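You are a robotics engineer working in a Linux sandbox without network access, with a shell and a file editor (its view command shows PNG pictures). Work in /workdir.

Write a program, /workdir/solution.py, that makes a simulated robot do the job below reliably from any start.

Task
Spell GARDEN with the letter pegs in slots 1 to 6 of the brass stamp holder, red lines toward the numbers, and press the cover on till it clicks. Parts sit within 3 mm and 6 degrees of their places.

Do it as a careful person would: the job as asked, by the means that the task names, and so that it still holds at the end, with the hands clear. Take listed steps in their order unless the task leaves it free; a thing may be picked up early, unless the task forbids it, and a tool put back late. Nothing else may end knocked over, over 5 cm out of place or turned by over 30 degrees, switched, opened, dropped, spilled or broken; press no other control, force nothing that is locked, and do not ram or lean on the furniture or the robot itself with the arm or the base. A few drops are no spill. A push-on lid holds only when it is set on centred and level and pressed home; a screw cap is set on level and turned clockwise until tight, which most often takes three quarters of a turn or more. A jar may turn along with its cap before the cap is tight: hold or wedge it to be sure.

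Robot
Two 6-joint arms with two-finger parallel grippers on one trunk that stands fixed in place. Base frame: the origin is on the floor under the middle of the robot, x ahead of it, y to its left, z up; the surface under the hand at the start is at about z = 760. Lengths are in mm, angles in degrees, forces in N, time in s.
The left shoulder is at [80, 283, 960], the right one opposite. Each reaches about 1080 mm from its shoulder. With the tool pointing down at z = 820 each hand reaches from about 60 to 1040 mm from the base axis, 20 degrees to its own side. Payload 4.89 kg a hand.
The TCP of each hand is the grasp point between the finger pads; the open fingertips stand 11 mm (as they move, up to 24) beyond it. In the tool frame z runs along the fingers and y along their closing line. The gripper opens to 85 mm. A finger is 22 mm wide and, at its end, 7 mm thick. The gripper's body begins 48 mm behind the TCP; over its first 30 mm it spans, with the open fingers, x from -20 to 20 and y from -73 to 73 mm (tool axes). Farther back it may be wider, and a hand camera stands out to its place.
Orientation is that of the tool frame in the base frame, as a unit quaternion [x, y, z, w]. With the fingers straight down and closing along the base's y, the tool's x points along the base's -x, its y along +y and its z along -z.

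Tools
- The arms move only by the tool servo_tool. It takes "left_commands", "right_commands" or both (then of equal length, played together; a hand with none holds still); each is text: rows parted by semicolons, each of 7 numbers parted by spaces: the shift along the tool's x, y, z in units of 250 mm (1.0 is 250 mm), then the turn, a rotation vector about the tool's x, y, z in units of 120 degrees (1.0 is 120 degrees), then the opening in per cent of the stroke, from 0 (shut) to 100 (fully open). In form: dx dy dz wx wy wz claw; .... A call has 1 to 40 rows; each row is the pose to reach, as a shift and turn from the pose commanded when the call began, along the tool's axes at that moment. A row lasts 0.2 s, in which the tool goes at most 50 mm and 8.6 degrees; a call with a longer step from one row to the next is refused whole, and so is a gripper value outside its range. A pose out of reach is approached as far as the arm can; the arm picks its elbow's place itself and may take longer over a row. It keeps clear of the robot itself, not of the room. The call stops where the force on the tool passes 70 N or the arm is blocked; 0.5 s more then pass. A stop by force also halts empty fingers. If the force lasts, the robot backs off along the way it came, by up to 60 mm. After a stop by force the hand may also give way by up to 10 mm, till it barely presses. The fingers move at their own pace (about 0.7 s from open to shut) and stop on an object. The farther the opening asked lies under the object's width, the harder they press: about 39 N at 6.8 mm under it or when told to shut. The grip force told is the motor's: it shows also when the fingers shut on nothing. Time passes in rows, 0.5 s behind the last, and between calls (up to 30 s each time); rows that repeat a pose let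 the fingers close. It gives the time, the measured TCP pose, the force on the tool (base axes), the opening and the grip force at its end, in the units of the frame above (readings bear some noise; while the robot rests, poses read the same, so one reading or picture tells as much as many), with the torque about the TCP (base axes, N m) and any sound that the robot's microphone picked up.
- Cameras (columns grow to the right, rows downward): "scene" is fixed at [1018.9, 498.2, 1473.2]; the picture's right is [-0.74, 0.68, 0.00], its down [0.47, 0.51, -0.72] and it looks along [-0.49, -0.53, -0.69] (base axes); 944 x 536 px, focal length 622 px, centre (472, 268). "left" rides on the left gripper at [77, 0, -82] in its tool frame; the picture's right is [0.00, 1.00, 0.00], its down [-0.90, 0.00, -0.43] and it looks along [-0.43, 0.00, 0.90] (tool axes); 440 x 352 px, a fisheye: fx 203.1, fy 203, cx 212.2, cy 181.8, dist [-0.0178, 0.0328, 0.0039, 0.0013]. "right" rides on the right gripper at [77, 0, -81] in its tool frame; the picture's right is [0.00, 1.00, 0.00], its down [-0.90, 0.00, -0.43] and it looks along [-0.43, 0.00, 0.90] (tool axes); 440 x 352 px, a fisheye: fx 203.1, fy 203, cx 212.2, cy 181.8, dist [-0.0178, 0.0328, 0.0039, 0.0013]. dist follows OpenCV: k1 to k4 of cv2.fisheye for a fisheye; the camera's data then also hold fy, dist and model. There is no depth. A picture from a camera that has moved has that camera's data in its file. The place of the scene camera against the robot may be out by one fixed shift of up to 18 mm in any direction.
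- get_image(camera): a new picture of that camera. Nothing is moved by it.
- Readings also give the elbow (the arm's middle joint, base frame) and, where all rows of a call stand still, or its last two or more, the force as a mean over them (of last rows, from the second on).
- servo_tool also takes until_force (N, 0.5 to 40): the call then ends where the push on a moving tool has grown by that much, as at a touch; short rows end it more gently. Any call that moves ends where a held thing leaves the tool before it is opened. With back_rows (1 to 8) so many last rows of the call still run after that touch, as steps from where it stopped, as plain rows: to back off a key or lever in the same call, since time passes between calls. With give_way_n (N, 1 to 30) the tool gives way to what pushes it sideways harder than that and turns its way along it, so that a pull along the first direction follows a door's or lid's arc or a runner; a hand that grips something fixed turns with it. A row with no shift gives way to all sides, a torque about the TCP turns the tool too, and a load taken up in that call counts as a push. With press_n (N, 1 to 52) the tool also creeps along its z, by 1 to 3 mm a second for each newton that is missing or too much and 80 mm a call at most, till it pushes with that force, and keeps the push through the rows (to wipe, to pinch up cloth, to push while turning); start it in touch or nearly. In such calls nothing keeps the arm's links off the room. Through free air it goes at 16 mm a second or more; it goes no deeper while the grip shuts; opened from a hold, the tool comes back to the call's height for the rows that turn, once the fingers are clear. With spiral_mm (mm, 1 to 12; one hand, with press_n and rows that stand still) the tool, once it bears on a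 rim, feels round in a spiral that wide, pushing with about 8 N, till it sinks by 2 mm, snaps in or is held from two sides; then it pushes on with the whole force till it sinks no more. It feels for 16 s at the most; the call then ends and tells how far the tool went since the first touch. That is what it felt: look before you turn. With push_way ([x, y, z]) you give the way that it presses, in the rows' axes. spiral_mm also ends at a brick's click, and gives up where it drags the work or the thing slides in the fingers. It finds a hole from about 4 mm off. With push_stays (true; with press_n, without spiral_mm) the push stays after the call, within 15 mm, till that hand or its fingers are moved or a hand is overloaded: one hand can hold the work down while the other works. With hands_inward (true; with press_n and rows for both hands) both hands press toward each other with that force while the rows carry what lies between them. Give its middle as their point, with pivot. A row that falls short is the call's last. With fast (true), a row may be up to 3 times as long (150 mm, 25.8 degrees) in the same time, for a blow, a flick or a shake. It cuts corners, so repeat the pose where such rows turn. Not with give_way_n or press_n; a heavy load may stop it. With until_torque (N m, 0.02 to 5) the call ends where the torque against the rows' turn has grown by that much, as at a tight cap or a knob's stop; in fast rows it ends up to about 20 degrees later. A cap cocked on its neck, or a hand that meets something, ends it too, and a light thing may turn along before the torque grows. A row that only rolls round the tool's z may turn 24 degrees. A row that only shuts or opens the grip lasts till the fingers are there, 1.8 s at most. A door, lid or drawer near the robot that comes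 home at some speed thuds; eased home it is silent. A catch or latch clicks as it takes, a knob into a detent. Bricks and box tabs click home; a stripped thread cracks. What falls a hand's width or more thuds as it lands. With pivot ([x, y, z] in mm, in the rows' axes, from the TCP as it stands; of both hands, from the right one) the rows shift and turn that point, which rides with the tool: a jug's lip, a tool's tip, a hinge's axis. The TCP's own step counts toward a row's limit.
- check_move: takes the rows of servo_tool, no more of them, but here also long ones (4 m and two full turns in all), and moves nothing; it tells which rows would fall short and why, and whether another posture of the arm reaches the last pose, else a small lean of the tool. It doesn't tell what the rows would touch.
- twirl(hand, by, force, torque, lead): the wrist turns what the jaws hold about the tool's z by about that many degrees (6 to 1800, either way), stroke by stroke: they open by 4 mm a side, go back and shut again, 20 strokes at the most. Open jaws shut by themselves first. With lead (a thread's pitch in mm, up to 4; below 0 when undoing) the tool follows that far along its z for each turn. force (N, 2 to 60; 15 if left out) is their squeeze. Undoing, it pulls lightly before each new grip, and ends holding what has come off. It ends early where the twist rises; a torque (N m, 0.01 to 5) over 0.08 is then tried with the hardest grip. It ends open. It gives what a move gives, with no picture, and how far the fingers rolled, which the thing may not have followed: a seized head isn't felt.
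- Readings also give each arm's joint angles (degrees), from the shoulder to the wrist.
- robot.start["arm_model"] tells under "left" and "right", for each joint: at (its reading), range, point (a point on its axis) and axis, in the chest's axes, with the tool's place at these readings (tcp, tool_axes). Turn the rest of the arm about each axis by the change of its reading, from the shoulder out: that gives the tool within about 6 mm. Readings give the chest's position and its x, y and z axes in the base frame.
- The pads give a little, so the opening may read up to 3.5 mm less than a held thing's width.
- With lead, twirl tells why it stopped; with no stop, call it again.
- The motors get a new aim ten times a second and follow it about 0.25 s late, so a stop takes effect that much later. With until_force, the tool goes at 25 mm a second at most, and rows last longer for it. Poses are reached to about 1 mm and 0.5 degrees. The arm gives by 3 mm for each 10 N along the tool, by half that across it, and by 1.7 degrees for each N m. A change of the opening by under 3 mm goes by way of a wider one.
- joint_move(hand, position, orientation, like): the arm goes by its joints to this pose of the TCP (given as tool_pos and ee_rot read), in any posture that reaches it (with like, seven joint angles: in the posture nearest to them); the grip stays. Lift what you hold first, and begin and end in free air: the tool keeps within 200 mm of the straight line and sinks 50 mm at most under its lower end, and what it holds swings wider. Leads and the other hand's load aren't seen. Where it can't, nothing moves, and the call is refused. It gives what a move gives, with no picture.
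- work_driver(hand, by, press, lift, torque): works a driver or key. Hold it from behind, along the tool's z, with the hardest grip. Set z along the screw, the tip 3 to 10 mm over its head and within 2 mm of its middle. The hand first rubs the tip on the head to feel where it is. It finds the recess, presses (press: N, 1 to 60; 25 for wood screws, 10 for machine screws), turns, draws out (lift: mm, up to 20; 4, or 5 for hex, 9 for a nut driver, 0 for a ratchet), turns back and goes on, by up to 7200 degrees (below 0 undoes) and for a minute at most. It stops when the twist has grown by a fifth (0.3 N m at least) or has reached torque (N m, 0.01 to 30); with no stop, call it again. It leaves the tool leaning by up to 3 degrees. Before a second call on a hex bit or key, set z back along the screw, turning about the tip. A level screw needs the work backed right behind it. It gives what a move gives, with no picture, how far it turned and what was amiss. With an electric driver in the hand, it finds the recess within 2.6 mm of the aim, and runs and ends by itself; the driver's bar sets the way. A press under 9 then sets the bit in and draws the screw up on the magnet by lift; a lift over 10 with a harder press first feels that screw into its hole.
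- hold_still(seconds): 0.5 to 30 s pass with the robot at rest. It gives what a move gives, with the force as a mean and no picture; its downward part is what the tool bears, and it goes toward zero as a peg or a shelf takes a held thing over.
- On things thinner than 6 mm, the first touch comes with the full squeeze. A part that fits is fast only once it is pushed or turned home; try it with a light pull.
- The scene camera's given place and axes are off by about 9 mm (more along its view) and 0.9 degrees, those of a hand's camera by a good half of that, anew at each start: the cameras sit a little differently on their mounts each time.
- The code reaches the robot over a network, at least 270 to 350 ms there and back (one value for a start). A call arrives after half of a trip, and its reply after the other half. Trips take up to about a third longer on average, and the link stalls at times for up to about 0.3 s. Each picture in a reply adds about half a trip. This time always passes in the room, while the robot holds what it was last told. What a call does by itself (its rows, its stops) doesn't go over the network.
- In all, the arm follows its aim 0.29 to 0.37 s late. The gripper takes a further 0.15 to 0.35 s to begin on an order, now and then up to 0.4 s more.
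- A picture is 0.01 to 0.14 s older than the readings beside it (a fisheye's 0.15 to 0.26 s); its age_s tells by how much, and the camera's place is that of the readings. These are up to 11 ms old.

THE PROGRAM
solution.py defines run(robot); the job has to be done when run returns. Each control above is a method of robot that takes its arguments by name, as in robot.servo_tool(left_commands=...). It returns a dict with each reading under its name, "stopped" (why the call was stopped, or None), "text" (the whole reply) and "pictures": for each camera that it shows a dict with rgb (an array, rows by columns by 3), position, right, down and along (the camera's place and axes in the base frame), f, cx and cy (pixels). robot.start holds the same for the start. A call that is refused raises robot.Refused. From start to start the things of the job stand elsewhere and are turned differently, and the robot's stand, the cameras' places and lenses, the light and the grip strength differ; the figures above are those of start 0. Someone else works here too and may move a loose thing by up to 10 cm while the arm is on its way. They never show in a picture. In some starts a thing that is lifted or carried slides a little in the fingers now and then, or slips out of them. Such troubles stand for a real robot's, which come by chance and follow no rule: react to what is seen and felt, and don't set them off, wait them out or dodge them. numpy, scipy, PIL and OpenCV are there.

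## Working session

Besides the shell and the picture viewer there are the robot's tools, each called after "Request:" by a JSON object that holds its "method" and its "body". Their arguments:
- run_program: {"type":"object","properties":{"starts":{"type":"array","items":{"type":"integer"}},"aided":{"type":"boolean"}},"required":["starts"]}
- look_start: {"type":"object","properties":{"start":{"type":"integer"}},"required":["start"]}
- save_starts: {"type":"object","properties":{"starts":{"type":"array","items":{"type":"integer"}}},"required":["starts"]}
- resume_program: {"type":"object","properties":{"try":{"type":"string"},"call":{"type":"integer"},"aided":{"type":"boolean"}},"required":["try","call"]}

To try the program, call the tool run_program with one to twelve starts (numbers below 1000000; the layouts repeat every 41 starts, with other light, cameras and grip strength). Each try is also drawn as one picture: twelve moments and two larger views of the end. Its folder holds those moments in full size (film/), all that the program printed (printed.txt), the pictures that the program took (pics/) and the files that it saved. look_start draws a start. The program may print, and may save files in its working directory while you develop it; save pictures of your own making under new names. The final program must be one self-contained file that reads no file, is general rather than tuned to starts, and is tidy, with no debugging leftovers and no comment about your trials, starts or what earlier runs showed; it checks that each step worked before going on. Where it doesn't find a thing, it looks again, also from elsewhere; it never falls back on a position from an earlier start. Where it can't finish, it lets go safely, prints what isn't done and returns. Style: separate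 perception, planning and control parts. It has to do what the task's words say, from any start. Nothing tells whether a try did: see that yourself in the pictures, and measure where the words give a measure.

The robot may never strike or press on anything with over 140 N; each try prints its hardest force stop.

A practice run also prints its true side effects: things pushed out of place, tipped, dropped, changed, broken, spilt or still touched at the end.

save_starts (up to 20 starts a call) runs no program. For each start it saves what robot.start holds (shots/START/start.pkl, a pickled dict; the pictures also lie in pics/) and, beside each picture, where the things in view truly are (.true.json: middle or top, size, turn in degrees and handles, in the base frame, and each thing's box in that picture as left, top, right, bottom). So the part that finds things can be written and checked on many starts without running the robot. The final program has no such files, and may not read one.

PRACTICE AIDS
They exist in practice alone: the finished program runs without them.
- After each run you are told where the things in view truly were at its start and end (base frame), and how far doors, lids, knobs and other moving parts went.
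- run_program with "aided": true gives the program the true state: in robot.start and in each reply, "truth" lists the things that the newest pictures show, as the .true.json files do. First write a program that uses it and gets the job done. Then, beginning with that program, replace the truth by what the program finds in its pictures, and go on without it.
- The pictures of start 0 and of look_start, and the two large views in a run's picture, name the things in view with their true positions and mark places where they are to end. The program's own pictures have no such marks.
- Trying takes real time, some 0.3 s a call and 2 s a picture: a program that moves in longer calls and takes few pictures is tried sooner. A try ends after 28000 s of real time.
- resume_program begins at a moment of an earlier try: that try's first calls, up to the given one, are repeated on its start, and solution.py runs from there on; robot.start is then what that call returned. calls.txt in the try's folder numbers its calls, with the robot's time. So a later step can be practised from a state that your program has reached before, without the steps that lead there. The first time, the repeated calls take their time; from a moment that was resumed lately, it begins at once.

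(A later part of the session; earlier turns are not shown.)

```bash
cd /workdir && ls && cat build.sh && wc -l parts/*.py && cat parts/h_job.py
```

```text
__pycache__
build.sh
buildf.sh
crop.py
debug_tail.py
dev.py
ed.py
explib.py
faults.py
lab.py
mkexp.py
mont.py
parts
pics
rep.py
runs
shots
solution.py
src
start0
t1.py
t10.py
t11.py
t12.py
t13.py
t14.py
t15.py
t16.py
t17.py
t18.py
t19.py
t2.py
t20.py
t21.py
t22.py
t23.py
t24.py
t25.py
t26.py
t27.py
t28.py
t29.py
t3.py
t30.py
t31.py
t32.py
t33.py
t34.py
t35.py
t36.py
t37.py
t38.py
t39.py
t4.py
t40.py
t41.py
t42.py
t43.py
t44.py
t45.py
t46.py
t47.py
t48.py
t49.py
t5.py
t50.py
t51.py
t52.py
t53.py
t54.py
t55.py
t56.py
t57.py
t6.py
t7.py
t8.py
t9.py
tmp
truth.py
vis0.py
#!/bin/bash
# build.sh [final]
cd /workdir; cat parts/[a-y]_*.py > solution.py; [ "$1" = final ] || cat debug_tail.py >> solution.py; python -m py_compile solution.py && wc -l solution.py
  155 parts/a_geometry.py
   65 parts/b_shapes.py
  271 parts/c_views.py
  185 parts/d_holder.py
  329 parts/e_pegs.py
  345 parts/f_planning.py
  106 parts/g_control.py
  481 parts/h_job.py
 1937 total


class Arms:
    """Both arms. One works at a time, while the other waits at its own side."""

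    def __init__(self, robot, scene):
        self.scene = scene
        self.by_side = {side: Arm(robot, side) for side in ("left", "right")}
        self.parked = set()

    def __iter__(self):
        return iter(self.by_side.values())

    def __getitem__(self, side):
        return self.by_side[side]

    def nearest(self, point):
        """The arm that holds something, else the one nearer to the point."""
        return min(self, key=lambda arm: (not arm.grip, norm(point - arm.kinematics.base)))

    def park(self, arm):
        if arm not in self.parked:
            base = arm.kinematics.base
            place = [base[0] + 440, base[1] + 110 * np.sign(base[1]), self.scene.table + 220]
            arm.travel(Pose(place, DOWN), self.scene.table + TRAVEL_HEIGHT)
            self.parked.add(arm)

    def go(self, arm, goal, opening=FULL_OPENING):
        for other in self:
            if other is not arm:
                self.park(other)
        self.parked.discard(arm)
        if not arm.grip:
            arm.opening = opening
        arm.travel(goal, self.scene.table + TRAVEL_HEIGHT)


# ======================================================================================
# Looking about
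# ======================================================================================

# A sight is the camera's distance from what it aims at, and the tool's yaw and tilt.
OVERVIEW = (255, 0, 0)
SEARCH_SIGHTS = [OVERVIEW, (205, 0, 0), (220, 0, 20), (220, 0, -20)]
STATIONS = {"left": [(805, 60), (615, 60), (615, 250), (805, 250), (805, 440), (615, 440)],
            "right": [(805, -130), (615, -130), (615, -340), (805, -340)]}
OTHER_STATIONS = {"left": [(700, -20), (560, 150), (850, 150), (700, 350), (560, 540), (780, 560)],
                  "right": [(560, -40), (850, -40), (700, -240), (560, -460), (800, -460)]}
CALIBRATION_VIEWS = [((215, 0, 0), 0), ((215, 0, 0), 130), ((215, 0, 0), -130), ((160, 0, 25), 0), ((190, 0, -20), 0),
                     ((150, -80, 0), 0), ((150, 80, 0), 0)]  # a sight, and how far left of the holder it aims


def in_working_area(point):
    return 420 < point[0] < 930 and abs(point[1]) < 660


class Lookout:
    """Takes the hands' cameras about and keeps the scene up to date."""

    def __init__(self, arms, scene, planner):
        self.arms, self.scene, self.planner = arms, scene, planner
        self.search_sights = itertools.cycle(SEARCH_SIGHTS)

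    def look(self, arm, target, sights):
        """Views of a point from those sights that the arm can take."""
        views = []
        for sight in sights:
            tool = self.planner.viewpoint(arm.side, arm.camera.mount, target, *sight)
            if tool:
                tool = tool.at_height(max(tool.p[2], self.scene.table + TRAVEL_HEIGHT)) if arm.grip else tool
                self.arms.go(arm, tool)
                views.append(arm.photograph())
        return views

    def overviews(self, arm, places, sight=OVERVIEW):
        """Views from above of one place after the other, each taken when it is asked for."""
        for x, y in places:
            yield from self.look(arm, np.array([x, y, self.scene.table]), [sight])

    def find_holder(self, arm):
        scene = self.scene
        x, y = scene.holder.p[:2] if scene.holder else (670, 40)
        around = [(x, y), (x + 20, y + 110), (x + 20, y - 110), (x - 90, y), (x + 110, y)]
        for view in self.overviews(arm, around + STATIONS[arm.side] + OTHER_STATIONS[arm.side]):
            holder = find_holder(view, scene.table, scene.filled)
            if holder:
                scene.holder = holder
                return
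        raise Trouble("the holder is not to be seen")

    def follow_holder(self, arm, view, screens=NOTHING):
        """Refit the holder to a view; if it has been moved, find it again and give False."""
        holder = track_holder(view, self.scene.holder, self.scene.filled, screens)
        if holder:
            self.scene.holder = holder
        else:
            self.find_holder(arm)
        return holder is not None

    def calibrate(self, arm):
        """Measure how the camera sits on the hand, from views all round the empty holder."""
        scene = self.scene
        for attempt in range(4):
            if attempt or not scene.holder:
                self.find_holder(arm)
            views = []
            for (distance, yaw, tilt), aside in CALIBRATION_VIEWS:
                sight = distance + 10 * attempt, yaw + 12 * attempt, tilt
                views += self.look(arm, scene.holder.p + [0, aside, 0], [sight])
            bodies = [spot_holder(view, scene.table)[0] for view in views]
            middle = np.median([body.p for body in bodies], 0)
            pairs = [(view, body) for view, body in zip(views, bodies) if norm(body.p - middle) < 30]
            if len(pairs) >= 6 - attempt // 2:
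                holder, share = calibrate(arm.camera, *zip(*pairs), scene.table)
                if share > 0.75 - 0.05 * attempt:
                    scene.holder, scene.table = holder, holder.p[2] - HOLDER_HEIGHT
                    return
                arm.camera.mount = arm.camera.given_mount
        raise Trouble(f"the {arm.side} camera could not be calibrated")

    def first_survey(self):
        views = []
        for arm in self.arms:
            self.calibrate(arm)
            views += self.overviews(arm, STATIONS[arm.side])
        self.note_all(views)
        self.scene.spare_homes = {peg.letter: peg.pose for peg in self.scene.pegs
                                  if peg.letter and peg.letter not in WORD and peg.upright}

    def survey(self, stations):
        """Look over the whole working area again, each time from another sight."""
        sight = next(self.search_sights)
        self.note_all([view for arm in self.arms for view in self.overviews(arm, stations[arm.side], sight)])

    def note_all(self, views):
        self.scene.cover = find_cover(views, self.scene.table, self.scene.cover) or self.scene.cover
        self.scene.spots = even_spots(views, self.scene.table)
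        self.note_pegs(views, in_working_area)

    def note_pegs(self, views, wanted):
        """Enter the pegs that the views show, and drop those that they speak against."""
        found = find_pegs(views, self.scene.table, wanted, self.scene.holder, self.scene.filled)
        letters, kept = {peg.letter for peg in found} - {None}, []
        for old in self.scene.pegs:
            twin = next((peg for peg in found if norm(peg.middle - old.middle) < 18), None)
            seen = best_views(views, old.middle, 2)
            if twin:
                twin.letter = twin.letter or (None if old.letter in letters else old.letter)
            elif old.letter not in letters and not (wanted(old.middle) and seen and evidence_for(seen, old.pose) < 0.3):
                kept.append(old)
        self.scene.pegs = kept + found

    def search_around(self, point):
        """Look over the neighbourhood of a point afresh."""
        scene, (x, y) = self.scene, point[:2]
        views = list(self.overviews(self.arms.nearest(point), [(x - 10, y - 60), (x + 110, y), (x - 10, y + 60)]))
        closest_first = sorted(views, key=lambda view: view.grain(scene.holder.p))
        holder = next(filter(None, (find_holder(view, scene.table, scene.filled) for view in closest_first)), None)
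        if holder and not is_at(holder, scene.holder, 5, 2):
            scene.holder = holder
        scene.cover = scene.cover or find_cover(views, scene.table)
        self.note_pegs(views, lambda place: in_working_area(place) and norm((place - point)[:2]) < 170)

    def examine(self, peg):
        """Look at a peg closely, from the side of its letter if it lies."""
        face, middle = peg.pose.R[:, 2], peg.middle
        yaw = heading(-face) if abs(face[2]) < 0.9 else 0.0
        arm = self.arms.nearest(middle)
        views = self.look(arm, middle, [(165, yaw - 35, -15), (150, yaw, 25), (165, yaw + 35, -15)])
        if len(views) < 2:
            views += self.look(arm, middle, [(160, -60, 0), (160, 60, 0)])
        self.note_pegs(views, lambda place: norm((place - middle)[:2]) < 75)
        for other in self.scene.pegs:
            other.examined |= norm(other.middle - middle) < 25

    def candidate(self, letter):
        """The peg with this letter, else a fallen one whose letter is hidden; examined if it isn't upright."""
        scene = self.scene
        for stations in (None, OTHER_STATIONS, STATIONS):
            if stations:
                self.survey(stations)
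            for _ in range(12):
                peg = scene.peg(letter)
                if peg and (peg.upright or peg.examined):
                    return peg
                doubtful = [other for other in scene.pegs if not other.examined and (stations or not other.letter)]
                peg = peg or min(doubtful, key=lambda other: other.likeness, default=None)
                if not peg:
                    break
                self.examine(peg)
            hidden = [peg for peg in scene.pegs if not peg.letter and not peg.upright]
            if hidden:
                return max(hidden, key=lambda peg: peg.evidence)
        raise Trouble(f"the peg {letter} is not to be seen")

    def examine_cover(self):
        """Look at the cover closely from several sides, searching for it if it isn't where it was."""
        scene = self.scene
        for attempt, stations in enumerate((None, None, OTHER_STATIONS, STATIONS, None)):
            if stations:
                self.survey(stations)
            if scene.cover:
                place, yaw = scene.cover.p, wrap(2 * scene.cover.yaw + 180) / 2 + 20 * attempt
                sights = [(165, yaw - 50, 0), (185, yaw, -20), (170, yaw, 30), (165, yaw + 50, 0)]
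                views = self.look(self.arms.nearest(place), place, sights)
                scene.cover = find_cover(views, scene.table, scene.cover, 0.55 - 0.03 * attempt)
                if scene.cover:
                    return
                self.search_around(place)
        raise Trouble("the cover is not to be seen")


# ======================================================================================
# The job
# ======================================================================================

SHANK_LENGTH = PEG_LENGTH - HEAD_LENGTH
PIN_HEIGHT = 15.0


class Job:
    """Sets the six pegs and then the cover, checking each step and taking it up again if it failed."""

    def __init__(self, robot):
        self.scene = Scene()
        self.arms = Arms(robot, self.scene)
        self.planner = Planner(self.scene, {arm.side: arm.kinematics for arm in self.arms})
        self.lookout = Lookout(self.arms, self.scene, self.planner)
        self.covered, self.letter_in_hand = False, None
        self.doubted, self.missed, self.patience = [], [], 20

    def do(self):
        if not self.persist(self.lookout.first_survey, tries=2):
            return
        for _ in range(3):
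            for slot in range(len(WORD)):
                if slot not in self.scene.filled:
                    self.persist(self.set_letter, slot)
            if self.persist(self.proofread) and len(self.scene.filled) == len(WORD):
                self.covered = self.persist(self.set_cover)
                break
        for letter in self.scene.spare_homes:
            self.persist(self.restore, letter)

    def persist(self, step, *arguments, tries=5):
        """Run a step until it works, tidying up after each failure; False if it never does."""
        for _ in range(min(tries, self.patience)):
            try:
                self.tidy_up()
                step(*arguments)
                return True
            except (Trouble, ValueError, IndexError) as trouble:
                print(f"{step.__name__}: {trouble}")
                self.patience -= 1
                if getattr(trouble, "place", None) is not None:
                    self.doubted.append(trouble.place)
        return False

    def tidy_up(self):
        """Put down whatever a hand still holds, and look where things may have changed."""
        for arm in self.arms:
            if arm.grip:
                self.put_down(arm, self.planner.refuges(arm.side, arm.grip, arm.pose))
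        while self.doubted:
            self.lookout.search_around(self.doubted.pop())

    def finish(self):
        self.doubted, self.patience = [], 4
        for arm in self.arms:
            self.persist(self.arms.park, arm, tries=2)
        undone = [f"{letter} is not in slot {slot + 1}" for slot, letter in enumerate(WORD) if slot not in self.scene.filled]
        undone += [] if self.covered else ["the cover is not on"]
        print("Not done: " + "; ".join(undone) if undone else f"{WORD} is set and the cover has clicked on.")

    # ---- Taking and putting down

    def take(self, arm, tool, grip):
        """Go in along the fingers to this pose and close on the thing there."""
        entry = arm.aim
        above = tool @ Pose([0, 0, (tool.inv() @ entry).p[2] + 4])
        arm.feel([(above, 4.0), (tool @ Pose([0, 0, -4]), 4.0), (tool, 2.0)], force=4)
        opening = arm.opening
        if norm(arm.pose.p - tool.p) > 5:
            problem = "a finger met something"
        elif not arm.close_on(grip, tool):
            problem = "the fingers closed on nothing"
        else:
            return
        self.planner.failed.append(tool)
        self.release(arm, opening)
        raise Trouble(problem, tool.p)

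    def release(self, arm, opening):
        """Open the fingers and draw them back until they are clear."""
        arm.open(opening)
        arm.play(line(arm.aim, self.planner.approach(arm.aim, opening), 10.0))

    def put_down(self, arm, places):
        """Lower what the hand holds onto the first of these places that is free; no place is tried twice."""
        grip = arm.grip
        for place in itertools.islice(places, 4):
            tool = place @ grip.tool
            self.arms.go(arm, tool.shifted(SAFE_HEIGHT * UP))
            landed = arm.feel([(tool.shifted((BOARD_HEIGHT + 3) * UP), 5.0), (tool.shifted(-8 * UP), 1.5)], force=3)
            self.scene.spots = [spot for spot in self.scene.spots if norm((spot - place.p)[:2]) > 35]
            if landed and arm.pose.p[2] < tool.p[2] + BOARD_HEIGHT + 6:
                rest = arm.pose @ grip.tool.inv()
                self.release(arm, grip.width + 10)
                if grip.solid is COVER:
                    self.scene.cover = rest
                else:
                    self.scene.pegs.append(Peg(rest, self.letter_in_hand))
                return
        raise Trouble("there is no free place to put something down")

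    def above(self, arm, place, height):
        """The tool's pose that holds its load this high above a place in the holder's frame."""
        return (self.scene.holder @ place).shifted(height * UP) @ arm.grip.tool

    def fit_in(self, arm, place, depth, sight):
        """Lower the arm's load to a place in the holder's frame; for the last depth, slot or pins guide it."""
        def way(*legs):
            return [(self.above(arm, place, height), step) for height, step in legs]

        def left_to_go():
            return arm.pose.p[2] - self.above(arm, place, 0).p[2]

        for _ in range(4):
            self.arms.go(arm, self.above(arm, place, SAFE_HEIGHT - HOLDER_HEIGHT + depth))
            if not sight(arm) or arm.feel(way((depth + 26, 4.0), (depth + 4, 4.0)), force=4) or not sight(arm):
                continue
            arm.feel(way((depth + 2, 1.5), (depth - 5, 1.5), (-4, 3.0)), force=8)
            if abs(left_to_go() - depth) < 6:
                arm.search(force=10, width=4)
            if left_to_go() < depth - 6:
                return
        raise Trouble("the way into the holder is not free", self.scene.holder.p)

    # ---- The pegs

    def fetch(self, letter, grips, goal):
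        """Get a peg into a hand that can bring it to goal(), regripping as needed; None if it is there already."""
        for _ in range(10):
            peg = self.lookout.candidate(letter)
            if peg.letter == letter and is_at(peg.pose, goal()):
                return None
            pickup = peg.upright and self.planner.delivery(peg.pose, grips, goal(), self.scene.solids(peg))
            if pickup:
                return self.pick_peg(peg, pickup)
            plan = self.planner.regrip(peg, grips, goal())
            if not plan:
                raise Trouble("a peg lies where no hand can take it", peg.middle)
            self.put_down(self.pick_peg(peg, plan[0]), plan[1])
        raise Trouble(f"the peg {letter} does not come to stand")

    def set_letter(self, slot):
        scene = self.scene
        arm = self.fetch(WORD[slot], setting_grips(slot, scene.filled), lambda: scene.seat(slot))
        if arm:
            self.insert(arm, slot)
        else:
            scene.pegs.remove(scene.peg(WORD[slot]))
        scene.filled = tuple(sorted(scene.filled + (slot,)))

    def restore(self, letter):
        """Stand a spare peg back in its place if something that fell has upset it."""
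        home, peg = self.scene.spare_homes[letter], self.scene.peg(letter)
        upset = not peg or not is_at(peg.pose, home, 35, 20)
        if upset and any(norm((place - home.p)[:2]) < 170 for arm in self.arms for place in arm.losses):
            arm = self.fetch(letter, PLAIN_GRIPS, lambda: home)
            if arm:
                self.put_down(arm, [home.at_height(self.scene.table + PEG_LENGTH)])

    def pick_peg(self, peg, pickup):
        """Take a last look at a peg and grip it; gives the arm that holds it.

        Where that look misses the peg but a search then finds it in the same place, the search is believed.
        """
        arm, scene = self.arms[pickup.side], self.scene
        self.arms.go(arm, self.planner.approach(peg.pose @ pickup.grip.tool, pickup.opening), pickup.opening)
        seen = confirm_peg(arm.photograph(), peg, scene.table, scene.solids(peg))
        if not seen and all(norm(peg.middle - place) > 5 for place in self.missed):
            self.missed.append(peg.middle)
            raise Trouble("the peg is not where it was", peg.middle)
        seen = seen or peg
        scene.pegs[scene.pegs.index(peg)] = seen
        if seen.letter != peg.letter or seen.pose.apart(peg.pose)[1] > 25:
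            raise Trouble("the peg is not as it was read")
        self.take(arm, seen.pose @ pickup.grip.tool, pickup.grip)
        scene.pegs.remove(seen)
        self.letter_in_hand = seen.letter
        return arm

    def sight_peg(self, arm):
        """Measure the held peg and the holder in one picture; False if the holder had been moved."""
        view = arm.photograph()
        pose = find_held_peg(view, arm.pose @ arm.grip.tool.inv(), self.letter_in_hand)
        if not pose:
            raise Trouble("the peg sits badly in the fingers")
        arm.grip.tool = pose.inv() @ arm.pose
        return self.lookout.follow_holder(arm, view, PEG.at(pose).grown(1.0))

    def insert(self, arm, slot):
        place = seat(slot).shifted([0.6 * free_side(slot, self.scene.filled), 0, 0])
        self.fit_in(arm, place, SHANK_LENGTH, self.sight_peg)
        self.release(arm, arm.grip.width + 8)
        self.check_seated(arm, slot)

    def check_seated(self, arm, slot):
        scene, view = self.scene, arm.photograph()
        scene.holder = track_holder(view, scene.holder, scene.filled + (slot,)) or scene.holder
        peg = refine_peg([view], scene.seat(slot))
        if peg.letter != WORD[slot] or not is_at(peg.pose, scene.seat(slot)):
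            raise Trouble("the peg is not down in its slot", scene.holder.p)

    def proofread(self):
        """Read the word in the holder; a slot that doesn't show its letter counts as empty again."""
        scene = self.scene
        arm = self.arms.nearest(scene.cover.p if scene.cover else scene.holder.p)
        yaw = wrap(2 * scene.holder.yaw + 180) / 2
        views = self.lookout.look(arm, scene.holder.p, [(160, yaw, 15)])
        if not views or not self.lookout.follow_holder(arm, views[0]):
            raise Trouble("the holder is not where it was")
        likeness = letters_seated(views, scene.holder, scene.filled)
        scene.filled = tuple(slot for slot in scene.filled if not 0 < likeness[slot] < 0.7)

    # ---- The cover

    def set_cover(self):
        for _ in range(5):
            self.lookout.examine_cover()
            plan = self.planner.cover_delivery(self.scene.cover)
            if plan:
                self.press_on(self.pick_cover(plan[0]), plan[1])
                return
            plan = self.planner.cover_relay()
            if not plan:
                raise Trouble("the cover lies where no hand can take it")
            self.put_down(self.pick_cover(plan[0]), plan[1])
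        raise Trouble("the cover does not come to stand")

    def pick_cover(self, pickup):
        arm, scene = self.arms[pickup.side], self.scene
        opening = pickup.opening + 4
        self.arms.go(arm, self.planner.approach(scene.cover @ pickup.grip.tool, opening), opening)
        cover, plate, knob = fit_cover([arm.photograph()], scene.cover, [1, 1, 0.5, 0, 0.5, 1], (3, 2, 2))
        if max(plate, knob) < 0.4:
            raise Trouble("the cover is not as it was seen")
        self.take(arm, cover @ pickup.grip.tool, pickup.grip)
        scene.cover = None
        return arm

    def sight_cover(self, arm):
        """Measure the held cover and the holder in one picture; False if the holder had been moved."""
        view = arm.photograph()
        pose = find_held_cover(view, arm.pose @ arm.grip.tool.inv())
        if not pose:
            raise Trouble("the cover sits badly in the fingers")
        arm.grip.tool = pose.inv() @ arm.pose
        return self.lookout.follow_holder(arm, view, COVER.at(pose).grown(1.0))

    def press_on(self, arm, place):
        """Set the cover on its pins and press, harder each time, until it clicks."""
        arm.sounds.clear()
        self.fit_in(arm, place, PIN_HEIGHT, self.sight_cover)
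        for force in (12, 25, 40):
            arm.feel([(self.above(arm, place, -force / 3 - 5), 1.5)], force)
            if any("snap" in sound or "click" in sound for sound in arm.sounds):
                break
        else:
            if not arm.feel([(self.above(arm, place, PIN_HEIGHT + 4), 1.5)], force=5):
                raise Trouble("the cover does not click", self.scene.holder.p)
        self.release(arm, arm.grip.width + 16)


def run(robot):
    job = Job(robot)
    try:
        job.do()
    finally:
        job.finish()
```

```bash
cd /workdir && cat parts/g_control.py
```

```text
# ======================================================================================
# Control
# ======================================================================================

class Trouble(Exception):
    """A step did not come out as planned; place is where things may lie otherwise than known."""

    def __init__(self, message, place=None):
        super().__init__(message)
        self.place = place


class Arm:
    """One arm. aim is the pose last commanded, to which the rows of the next call refer."""

    def __init__(self, robot, side):
        self.robot, self.side, self.reading = robot, side, robot.start
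        self.kinematics = Kinematics(robot.start, side)
        self.camera = Camera(robot.start["pictures"][side], self.pose)
        self.aim, self.opening, self.grip = self.pose, FULL_OPENING, None
        self.sounds, self.losses = [], []

    def read(self, name):
        return self.reading[f"{self.side}_{name}"]

    @property
    def pose(self):
        return Pose(self.read("tool_pos"), Rotation.from_quat(self.read("ee_rot")).as_matrix())

    def play(self, poses, **options):
        """Run one call through these poses; True if it was stopped."""
        steps = [self.aim.inv() @ pose for pose in poses]
        rows = [np.r_[step.p / 250, turn_of(step.R) / 120, 100 * self.opening / FULL_OPENING] for step in steps]
        text = "; ".join(" ".join(f"{value:.7f}" for value in row) for row in rows)
        try:
            self.reading = self.robot.servo_tool(**{f"{self.side}_commands": text}, **options)
        except self.robot.Refused as refusal:
            raise Trouble(f"the {self.side} arm refused a move: {refusal}") from refusal
        self.sounds += [text for text in self.reading["text"].splitlines() if text.startswith("heard")]
        stopped = bool(self.reading["stopped"])
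        self.aim = self.pose if stopped or norm(self.pose.p - poses[-1].p) > 15 else poses[-1]
        if self.grip and self.read("grip_width") < self.grip.width - 6:
            self.grip = None
            self.losses.append(self.pose.p)
            raise Trouble(f"the {self.side} hand lost what it held", self.pose.p)
        return stopped

    def travel(self, goal, height):
        """Go to a pose in free air by way of this height."""
        start = self.aim
        height = 0.0 if is_at(start, goal, 12, 6) else height
        legs = [(start.at_height(max(height, start.p[2])), 14.0), (goal.at_height(max(height, goal.p[2])), 45.0),
                (goal, 25.0)]
        legs = [leg for leg, before in zip(legs, [start, legs[0][0], legs[1][0]]) if max(leg[0].apart(before)) > 0.01]
        poses = self.kinematics.route(start, np.array(self.read("joint angles"))[self.kinematics.used], legs)
        if poses is None:
            raise Trouble(f"the {self.side} arm has no way to {goal.p.round()}")
        poses.append(goal)
        for first in range(0, len(poses), 21):
            if self.play(poses[first:first + 21]):
                raise Trouble(f"the {self.side} arm was stopped: {self.reading['stopped']}")
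        if not is_at(self.pose, goal, 12, 4):
            raise Trouble(f"the {self.side} arm fell short of {goal.p.round()}")
        self.trim(0.4 + 0.4 * ramp(norm(goal.p - start.p), 50, 300))

    def trim(self, share):
        """Rows are relative, so that small errors add up: draw the aim toward the measured pose."""
        self.aim = self.aim.nudged(share * np.r_[self.pose.p - self.aim.p, 0.5 * turn_of(self.pose.R @ self.aim.R.T)])

    def feel(self, legs, force):
        """Go slowly along legs (end, step) until the push grows by force; True at such a touch."""
        poses = [self.aim]
        for end, step in legs:
            poses += line(poses[-1], end, step)
        touched = self.play(poses[1:], until_force=force)
        if touched:
            way = unit(poses[-1].p - poses[-2].p)
            on_line = poses[-1].shifted(way * ((self.pose.p - poses[-1].p) @ way))
            self.aim = on_line if norm(on_line.p - self.pose.p) < 4 else self.pose
        elif norm(np.array(self.read("contact_force"))) < 2.5:
            self.trim(0.5)
        return touched

    def search(self, force, width):
        """Press along the fingers and feel round in a spiral until what is held sinks in."""
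        self.play([self.aim] * 3, press_n=force, spiral_mm=width)
        self.aim = self.pose

    def open(self, opening):
        self.grip, self.opening = None, opening
        self.play([self.aim])

    def close_on(self, grip, tool):
        """Shut the fingers on a thing for this grip, which asks for the given tool pose; False if none is there."""
        self.open(grip.width - 12)
        width = self.read("grip_width")
        if width > grip.width - 6:
            along_pads = (tool.inv() @ self.pose).p * [1, 0, 1]
            self.grip = Grip(grip.solid, grip.tool @ Pose(along_pads), width)
        return self.grip is not None

    def photograph(self):
        picture = self.robot.get_image(camera=self.side)["pictures"][self.side]
        return View(picture["rgb"], self.camera, self.pose, self.read("grip_width"))
```

```bash
cd /workdir && cat parts/f_planning.py
```

```text
# ======================================================================================
# Planning: what is known, paths, reach, grips
# ======================================================================================

SAFE_HEIGHT = 60.0     # nothing in the working area stands higher above the table
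TRAVEL_HEIGHT = 122.0  # at this height of the TCP the hand and its load clear all that
FULL_OPENING = 85.0


class Scene:
    """What is known of the table and the things on it."""

    def __init__(self):
        self.table, self.holder, self.cover = NOMINAL_TABLE, None, None
        self.filled, self.pegs, self.spots = (), [], []
        self.spare_homes = {}

    def seat(self, slot):
        return self.holder @ seat(slot)

    def peg(self, letter):
        return max((peg for peg in self.pegs if peg.letter == letter), key=lambda peg: peg.likeness, default=None)

    def solids(self, *without):
        """All things on the table but the given ones."""
        solid = sum((PEG.at(seat(slot)) for slot in self.filled), HOLDER).at(self.holder)
        if self.cover and self.cover not in without:
            solid += COVER.at(self.cover)
        return sum((peg.solid for peg in self.pegs if peg not in without), solid)

    def even_under(self, solid):
        """Is the ground even all along a thing, from the one to the other of its last two boxes?"""
        points = np.linspace(*solid.centres[-2:], 9)
        return norm((points[:, None] - self.spots)[..., :2]).min(1).max() < 15

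    def shortfall(self, solid):
        """How much higher a solid has to be to pass over everything."""
        return max(0.0, self.table + SAFE_HEIGHT - solid.corners[..., 2].min())


def tool_turn(yaw, tilt=0.0):
    """The tool pointing down, turned by yaw; a positive tilt raises its camera."""
    return rot_z(yaw) @ rot([0, tilt, 0]) @ DOWN


def lean_and_yaw(R):
    """A tool's orientation as its lean from the vertical (a rotation vector) and its yaw."""
    axis = np.cross(-UP, R[:, 2])
    lean = unit(axis) * np.degrees(np.arctan2(norm(axis), -R[2, 2]))
    return lean, Pose(R=rot(-lean) @ R @ DOWN).yaw


def line(a, b, step, long_way=False):
    """Tool poses from a to b, each within one row's reach of the one before."""
    (lean_a, yaw_a), (lean_b, yaw_b) = lean_and_yaw(a.R), lean_and_yaw(b.R)
    spin = wrap(yaw_b - yaw_a)
    spin -= 360.0 * np.sign(spin) * long_way
    count = int(np.ceil(max(norm(b.p - a.p) / step, (abs(spin) + norm(lean_b - lean_a)) / 8.3, 1)))
    return [Pose(a.p + t * (b.p - a.p), rot(lean_a + t * (lean_b - lean_a)) @ tool_turn(yaw_a + t * spin))
            for t in np.arange(1, count + 1) / count]


class Kinematics:
    """The joints of one arm, from the robot's own model."""

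    def __init__(self, start, side):
        model = start["arm_model"][side]
        chest = Pose(start["chest position"], np.transpose(start["chest axes"]))
        self.used = [i for i, (low, high) in enumerate(model["range"]) if high > low]
        self.zero = np.array(model["at"])[self.used]
        self.low, self.high = np.array(model["range"])[self.used].T
        self.points = chest(np.array(model["point"])[self.used])
        self.axes = unit(np.array(model["axis"])[self.used] @ chest.R.T)
        self.tool = chest @ Pose(model["tcp"], np.transpose(model["tool_axes"]))
        self.base = self.points[0]

    def forward(self, q):
        link, points, axes = Pose(), [], []
        for point, axis, angle in zip(self.points, self.axes, q - self.zero):
            points.append(link(point))
            axes.append(link.R @ axis)
            R = rot(axis * angle)
            link = link @ Pose(point - R @ point, R)
        return link @ self.tool, np.array(points), np.array(axes)

    def solve(self, goal, q):
        """Joint angles near q that put the tool at the goal, or None."""
        for _ in range(20):
            tool, points, axes = self.forward(q)
            error = np.r_[goal.p - tool.p, 300.0 * np.radians(turn_of(goal.R @ tool.R.T))]
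            if norm(error) < 0.5:
                return q
            J = np.hstack([np.cross(axes, tool.p - points), 300.0 * axes]).T
            step = np.degrees(np.linalg.solve(J.T @ J + 25.0 * np.eye(len(q)), J.T @ error))
            q = q + step / max(1.0, np.abs(step).max() / 20.0)
        return None

    def within_limits(self, q, margin):
        return q is not None and np.all(q > self.low + margin) and np.all(q < self.high - margin)

    def reaches(self, goal, table):
        """Can the tool take this pose with travel to spare in each joint and the wrist above the things?"""
        q = self.zero.copy()
        q[0] += self.axes[0, 2] * wrap(heading(goal.p - self.base) - heading(self.tool.p - self.base))
        q[-1] += self.axes[-1, 2] * wrap(lean_and_yaw(goal.R)[1] - lean_and_yaw(self.forward(q)[0].R)[1])
        q = self.solve(goal, q)
        if q is None:
            return False
        q[-1] = wrap(q[-1])
        return self.within_limits(q, 9.0) and self.forward(q)[1][3:5, 2].min() > table + SAFE_HEIGHT + 65

    def follow(self, poses, q):
        for pose in poses:
            q = self.solve(pose, q)
            if not self.within_limits(q, 1.0):
                return None
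        return q

    def route(self, pose, q, legs):
        """Poses along legs (end, step), turning the way round that the wrist allows; None if it can't."""
        poses = []
        for end, step in legs:
            ways = ((way, self.follow(way, q)) for way in (line(pose, end, step, long) for long in (False, True)))
            way, q = next((option for option in ways if option[1] is not None), (None, None))
            if way is None:
                return None
            poses, pose = poses + way + [end], end
        return poses


@dataclass(eq=False)
class Grip:
    """A way to hold a thing: the tool's pose in the thing's frame, and the width between the pads."""
    solid: Boxes
    tool: Pose
    width: float
    cost: float = 0.0


@dataclass
class Pickup:
    """A grip that one arm can take on a thing where it lies, coming in with this opening."""
    side: str
    grip: Grip
    opening: float
    cost: float


def head_grip(turn, tilt, depth, offset=0.0, cost=0.0):
    """A grip on a peg's head, with the fingertips depth beyond its middle and offset along its x."""
    R, width = tool_turn(turn, tilt), HEAD_SIZE[turn % 180 == 0]
    return Grip(PEG, Pose([offset, 0, -HEAD_LENGTH / 2] + R[:, 2] * (depth - fingertip(width)), R), width, cost)


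def cover_grip(turn, tilt, depth, part=KNOB, radius=KNOB_RADIUS, cost=0.0):
    """A grip on a round part of the cover, with the fingertips depth beyond its middle."""
    R, width = tool_turn(turn, tilt), 2 * radius
    return Grip(COVER, Pose(part + R[:, 2] * (depth - fingertip(width)), R), width, cost)


def free_side(slot, filled):
    """The way along the row, +1 or -1, that leads off a seated neighbour; 0 if there is none."""
    return (slot - 1 in filled) - (slot + 1 in filled)


def setting_grips(slot, filled):
    """Grips to set a peg with: fingers beside the row, off a seated neighbour, camera over the empty slots."""
    offset = 2.0 * free_side(slot, filled)
    return [head_grip(180, 0, 2, offset), head_grip(0, 0, 2, offset, cost=1.0)]


PLAIN_GRIPS = [head_grip(turn, 0, 2) for turn in range(0, 360, 90)]
TURNING_GRIPS = [head_grip(turn, tilt, depth, cost=-depth / 6) for turn in range(0, 360, 90)
                 for tilt in range(-165, 181, 15) for depth in (0, -3)]
KNOB_GRIPS = [cover_grip(turn, 0, 9.5) for turn in (90, 270)]
TILTED_KNOB_GRIPS = [cover_grip(turn, tilt, 6) for turn in (90, 270) for tilt in (*range(-90, 91, 15), -66, 66)]
FOOT_GRIPS = [cover_grip(turn, tilt, 7, foot, FOOT_RADIUS, cost=2.0) for foot in FEET for turn in (90, 270)
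              for tilt in (-120, -105, -90, 90, 105, 120)]
RELEASE_LEANS = {0: 0, 90: 1, 105: 1}  # lean at which a thing may be let go: the quarter turns it then lacks


def quarter_turns(R):
    """How many quarter turns a thing with this attitude lacks to stand upright."""
    return 0 if R[2, 2] > 0.985 else 1 if R[2, 2] > -0.6 else 2


def resting(solid, R, spot):
    """The pose in which a solid with this attitude rests with its middle over the spot."""
    corners = solid.at(Pose(R=R)).corners.reshape(-1, 3)
    return Pose(spot - np.r_[corners.mean(0)[:2], corners[:, 2].min()], R)


class Planner:
    """Chooses arms, grips and places for what the scene holds."""

    def __init__(self, scene, kinematics):
        self.scene, self.kinematics, self.failed = scene, kinematics, []

    def reaches(self, side, tool):
        """Can the arm take this pose, and the one above it from which it travels?"""
        above = tool.at_height(max(tool.p[2], self.scene.table + TRAVEL_HEIGHT))
        return all(self.kinematics[side].reaches(pose, self.scene.table) for pose in (above, tool))

    def approach(self, tool, opening):
        """The tool drawn back along its fingers until the hand is above everything."""
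        back = self.scene.shortfall(hand(opening).at(tool)) / -tool.R[2, 2]
        return tool @ Pose([0, 0, -max(back, 25.0)])

    def room(self, tool, opening, obstacles=NOTHING):
        """The hand's clearance in this pose and on its way in; all but the fingers keep well off the table."""
        heights = hand(opening).at(tool).corners[..., 2].min(1) - self.scene.table
        room = min(heights[:4].min(), heights[4:].min() - 17)
        for back in (0, 12, 30, 55):
            solid = hand(opening).at(tool @ Pose([0, 0, -back]))
            room = min(room, solid[:4].gap(obstacles), solid[4:].gap(obstacles) - 4)
        return room

    def pickups(self, pose, grips, obstacles, least_room):
        """The ways to pick up a thing, the best first."""
        found = []
        for grip in grips:
            tool = pose @ grip.tool
            lean = norm(lean_and_yaw(tool.R)[0])
            if lean > 55 or abs(tool.R[2, 1]) > 0.45:
                continue
            room, opening = max((min(self.room(tool, grip.width + play, obstacles), play / 2), grip.width + play)
                                for play in (7, 12))
            if room < least_room:
                continue
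            tried = sum(is_at(tool, other, 12, 20) for other in self.failed)
            cost = grip.cost + lean / 40 + 0.6 * (6 - room) + 4 * tried
            found += [Pickup(side, grip, opening, cost + norm(tool.p - arm.base) / 300)
                      for side, arm in self.kinematics.items()
                      if self.reaches(side, tool) and self.reaches(side, self.approach(tool, opening))]
        return sorted(found, key=lambda pickup: pickup.cost)

    def delivery(self, pose, grips, goal, obstacles, least_room=2.0):
        """A pickup with which the thing can go straight to its goal, or None."""
        return next((pickup for pickup in self.pickups(pose, grips, obstacles, least_room)
                     if self.reaches(pickup.side, goal @ pickup.grip.tool)), None)

    def releases(self, grip, lacking):
        """Tilts of the tool at which a thing in this grip can be let go to lack so many quarter turns."""
        for tilt in sorted(range(-45, 61, 15), key=abs):
            R = tool_turn(0, tilt) @ grip.tool.R.T
            lean = np.degrees(np.arccos(np.clip(R[2, 2], -1, 1)))
            if RELEASE_LEANS.get(15 * round(lean / 15)) == lacking:
                if self.room(resting(grip.solid, R, self.scene.table * UP) @ grip.tool, grip.width + 10) > 3:
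                    yield tilt

    def places(self, side, grip, tilt, tool, obstacles):
        """Poses in which an arm can put down what it holds, the handiest from this tool pose first."""
        yaw = lean_and_yaw(tool.R)[1]
        middle = np.mean([arm.base for arm in self.kinematics.values()], 0)

        def effort(spot):
            return norm(spot - tool.p) / 250 + norm(spot - middle) / 150 + max(0.0, 600 - spot[0]) / 40

        taken = []
        for spot in sorted(self.scene.spots, key=effort):
            free = Boxes.spanning((-1, 1, -1, 1, 0, 30)).at(Pose(spot)).gap(obstacles, 45.0) >= 45
            if free and len(taken) < 14 and all(norm(spot - other) > 50 for other in taken):
                taken.append(spot)
        poses = [resting(grip.solid, tool_turn(yaw + spin, tilt) @ grip.tool.R.T, spot)
                 for spot in taken for spin in sorted(range(-150, 181, 30), key=abs)]
        for pose in sorted(poses, key=lambda pose: not self.scene.even_under(grip.solid.at(pose))):
            there, solid = pose @ grip.tool, grip.solid.at(pose)
            if (np.abs(solid.corners[..., 0] - 640).max() < 120 and solid.gap(obstacles) > 12
                    and self.room(there, grip.width + 10, obstacles) > 3
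                    and self.reaches(side, there) and self.reaches(side, self.approach(there, grip.width + 10))):
                yield pose

    def refuges(self, side, grip, tool):
        """Poses in which to put down something that can't be brought to its goal."""
        tilt = next(itertools.chain(self.releases(grip, 0), self.releases(grip, 1)), 0)
        return self.places(side, grip, tilt, tool, self.scene.solids())

    def workable(self, pose, grips, goal, obstacles):
        """Could a peg let go in this pose be brought to its goal, or else be stood up, with the next grip?"""
        if quarter_turns(pose.R) == 0:
            return self.delivery(pose, grips, goal, obstacles)
        axis = unit(np.cross(UP, pose.R[:, 2]))
        flat = resting(PEG, rot(axis * np.degrees(np.arcsin(pose.R[2, 2]))) @ pose.R,
                       np.r_[pose(PEG_MIDDLE)[:2], self.scene.table])
        return self.pickups(flat, self.standing_grips[PEG], obstacles, 3.0)

    @cached_property
    def standing_grips(self):
        """For a peg and for the cover: the grips from which it can be let go upright."""
        return {grips[0].solid: [grip for grip in grips if list(self.releases(grip, 0))]
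                for grips in (TURNING_GRIPS, TILTED_KNOB_GRIPS)}

    def relay(self, pose, pickups, lacking, obstacles, suits):
        """One of these pickups, and places that suit to put the thing down from it; None if there is none."""
        ways = [(pickup, tilt) for pickup in pickups for tilt in self.releases(pickup.grip, lacking)]
        for pickup, tilt in sorted(ways, key=lambda way: way[0].cost + abs(way[1]) / 60)[:6]:
            places = filter(suits, self.places(pickup.side, pickup.grip, tilt, pose @ pickup.grip.tool, obstacles))
            first = next(places, None)
            if first:
                return pickup, itertools.chain([first], places)
        return None

    def regrip(self, peg, grips, goal):
        """A relay that brings a peg nearer to a goal that asks for these grips."""
        obstacles = self.scene.solids(peg)
        for least_room in (2.5, 0.5, -2.0):
            pickups = self.pickups(peg.pose, TURNING_GRIPS, obstacles, least_room)
            for lacking in range(min(quarter_turns(peg.pose.R), 1) + 1):
                plan = self.relay(peg.pose, pickups, lacking, obstacles,
                                  lambda pose: self.workable(pose, grips, goal, obstacles))
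                if plan:
                    return plan
        return None

    def cover_delivery(self, cover):
        """A pickup with which a cover in this pose can go straight on, and its place on the holder; or None."""
        holder, obstacles = self.scene.holder, self.scene.solids(self.scene.cover)
        turns = sorted((0, 180), key=lambda turn: abs(wrap(holder.yaw + turn - cover.yaw)))
        for place in (Pose(PLATE_HEIGHT * UP, rot_z(turn)) for turn in turns if cover.R[2, 2] > 0.95):
            pickup = self.delivery(cover, KNOB_GRIPS, holder @ place, obstacles, -1.0)
            if pickup:
                return pickup, place
        return None

    def cover_relay(self):
        """A relay that stands the cover where it can be put on from, or else lays it where it can be stood up."""
        cover, obstacles = self.scene.cover, self.scene.solids(self.scene.cover)
        pickups = self.pickups(cover, TILTED_KNOB_GRIPS + FOOT_GRIPS, obstacles, -1.0)

        def lies_handy(pose):
            return pose.R[2, 2] < -0.1 and self.pickups(pose, self.standing_grips[COVER], obstacles, 0.5)

        return (self.relay(cover, pickups, 0, obstacles, self.cover_delivery)
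                or self.relay(cover, pickups, 1, obstacles, lies_handy))

    def viewpoint(self, side, mount, target, distance, yaw, tilt, load=NOTHING):
        """A tool pose from which the camera looks at the target, drawn in to where the arm reaches."""
        R = tool_turn(yaw, tilt)
        tool = Pose(target - R @ mount([0, -0.15 * distance, 0.99 * distance]), R)
        tool = tool.shifted(self.scene.shortfall((hand(FULL_OPENING) + load).at(tool)) * UP)
        inward = unit((self.kinematics[side].base - tool.p) * [1, 1, 0])
        return next((pose for pose in (tool.shifted(inward * pull) for pull in range(0, 130, 15))
                     if self.reaches(side, pose)), None)
```

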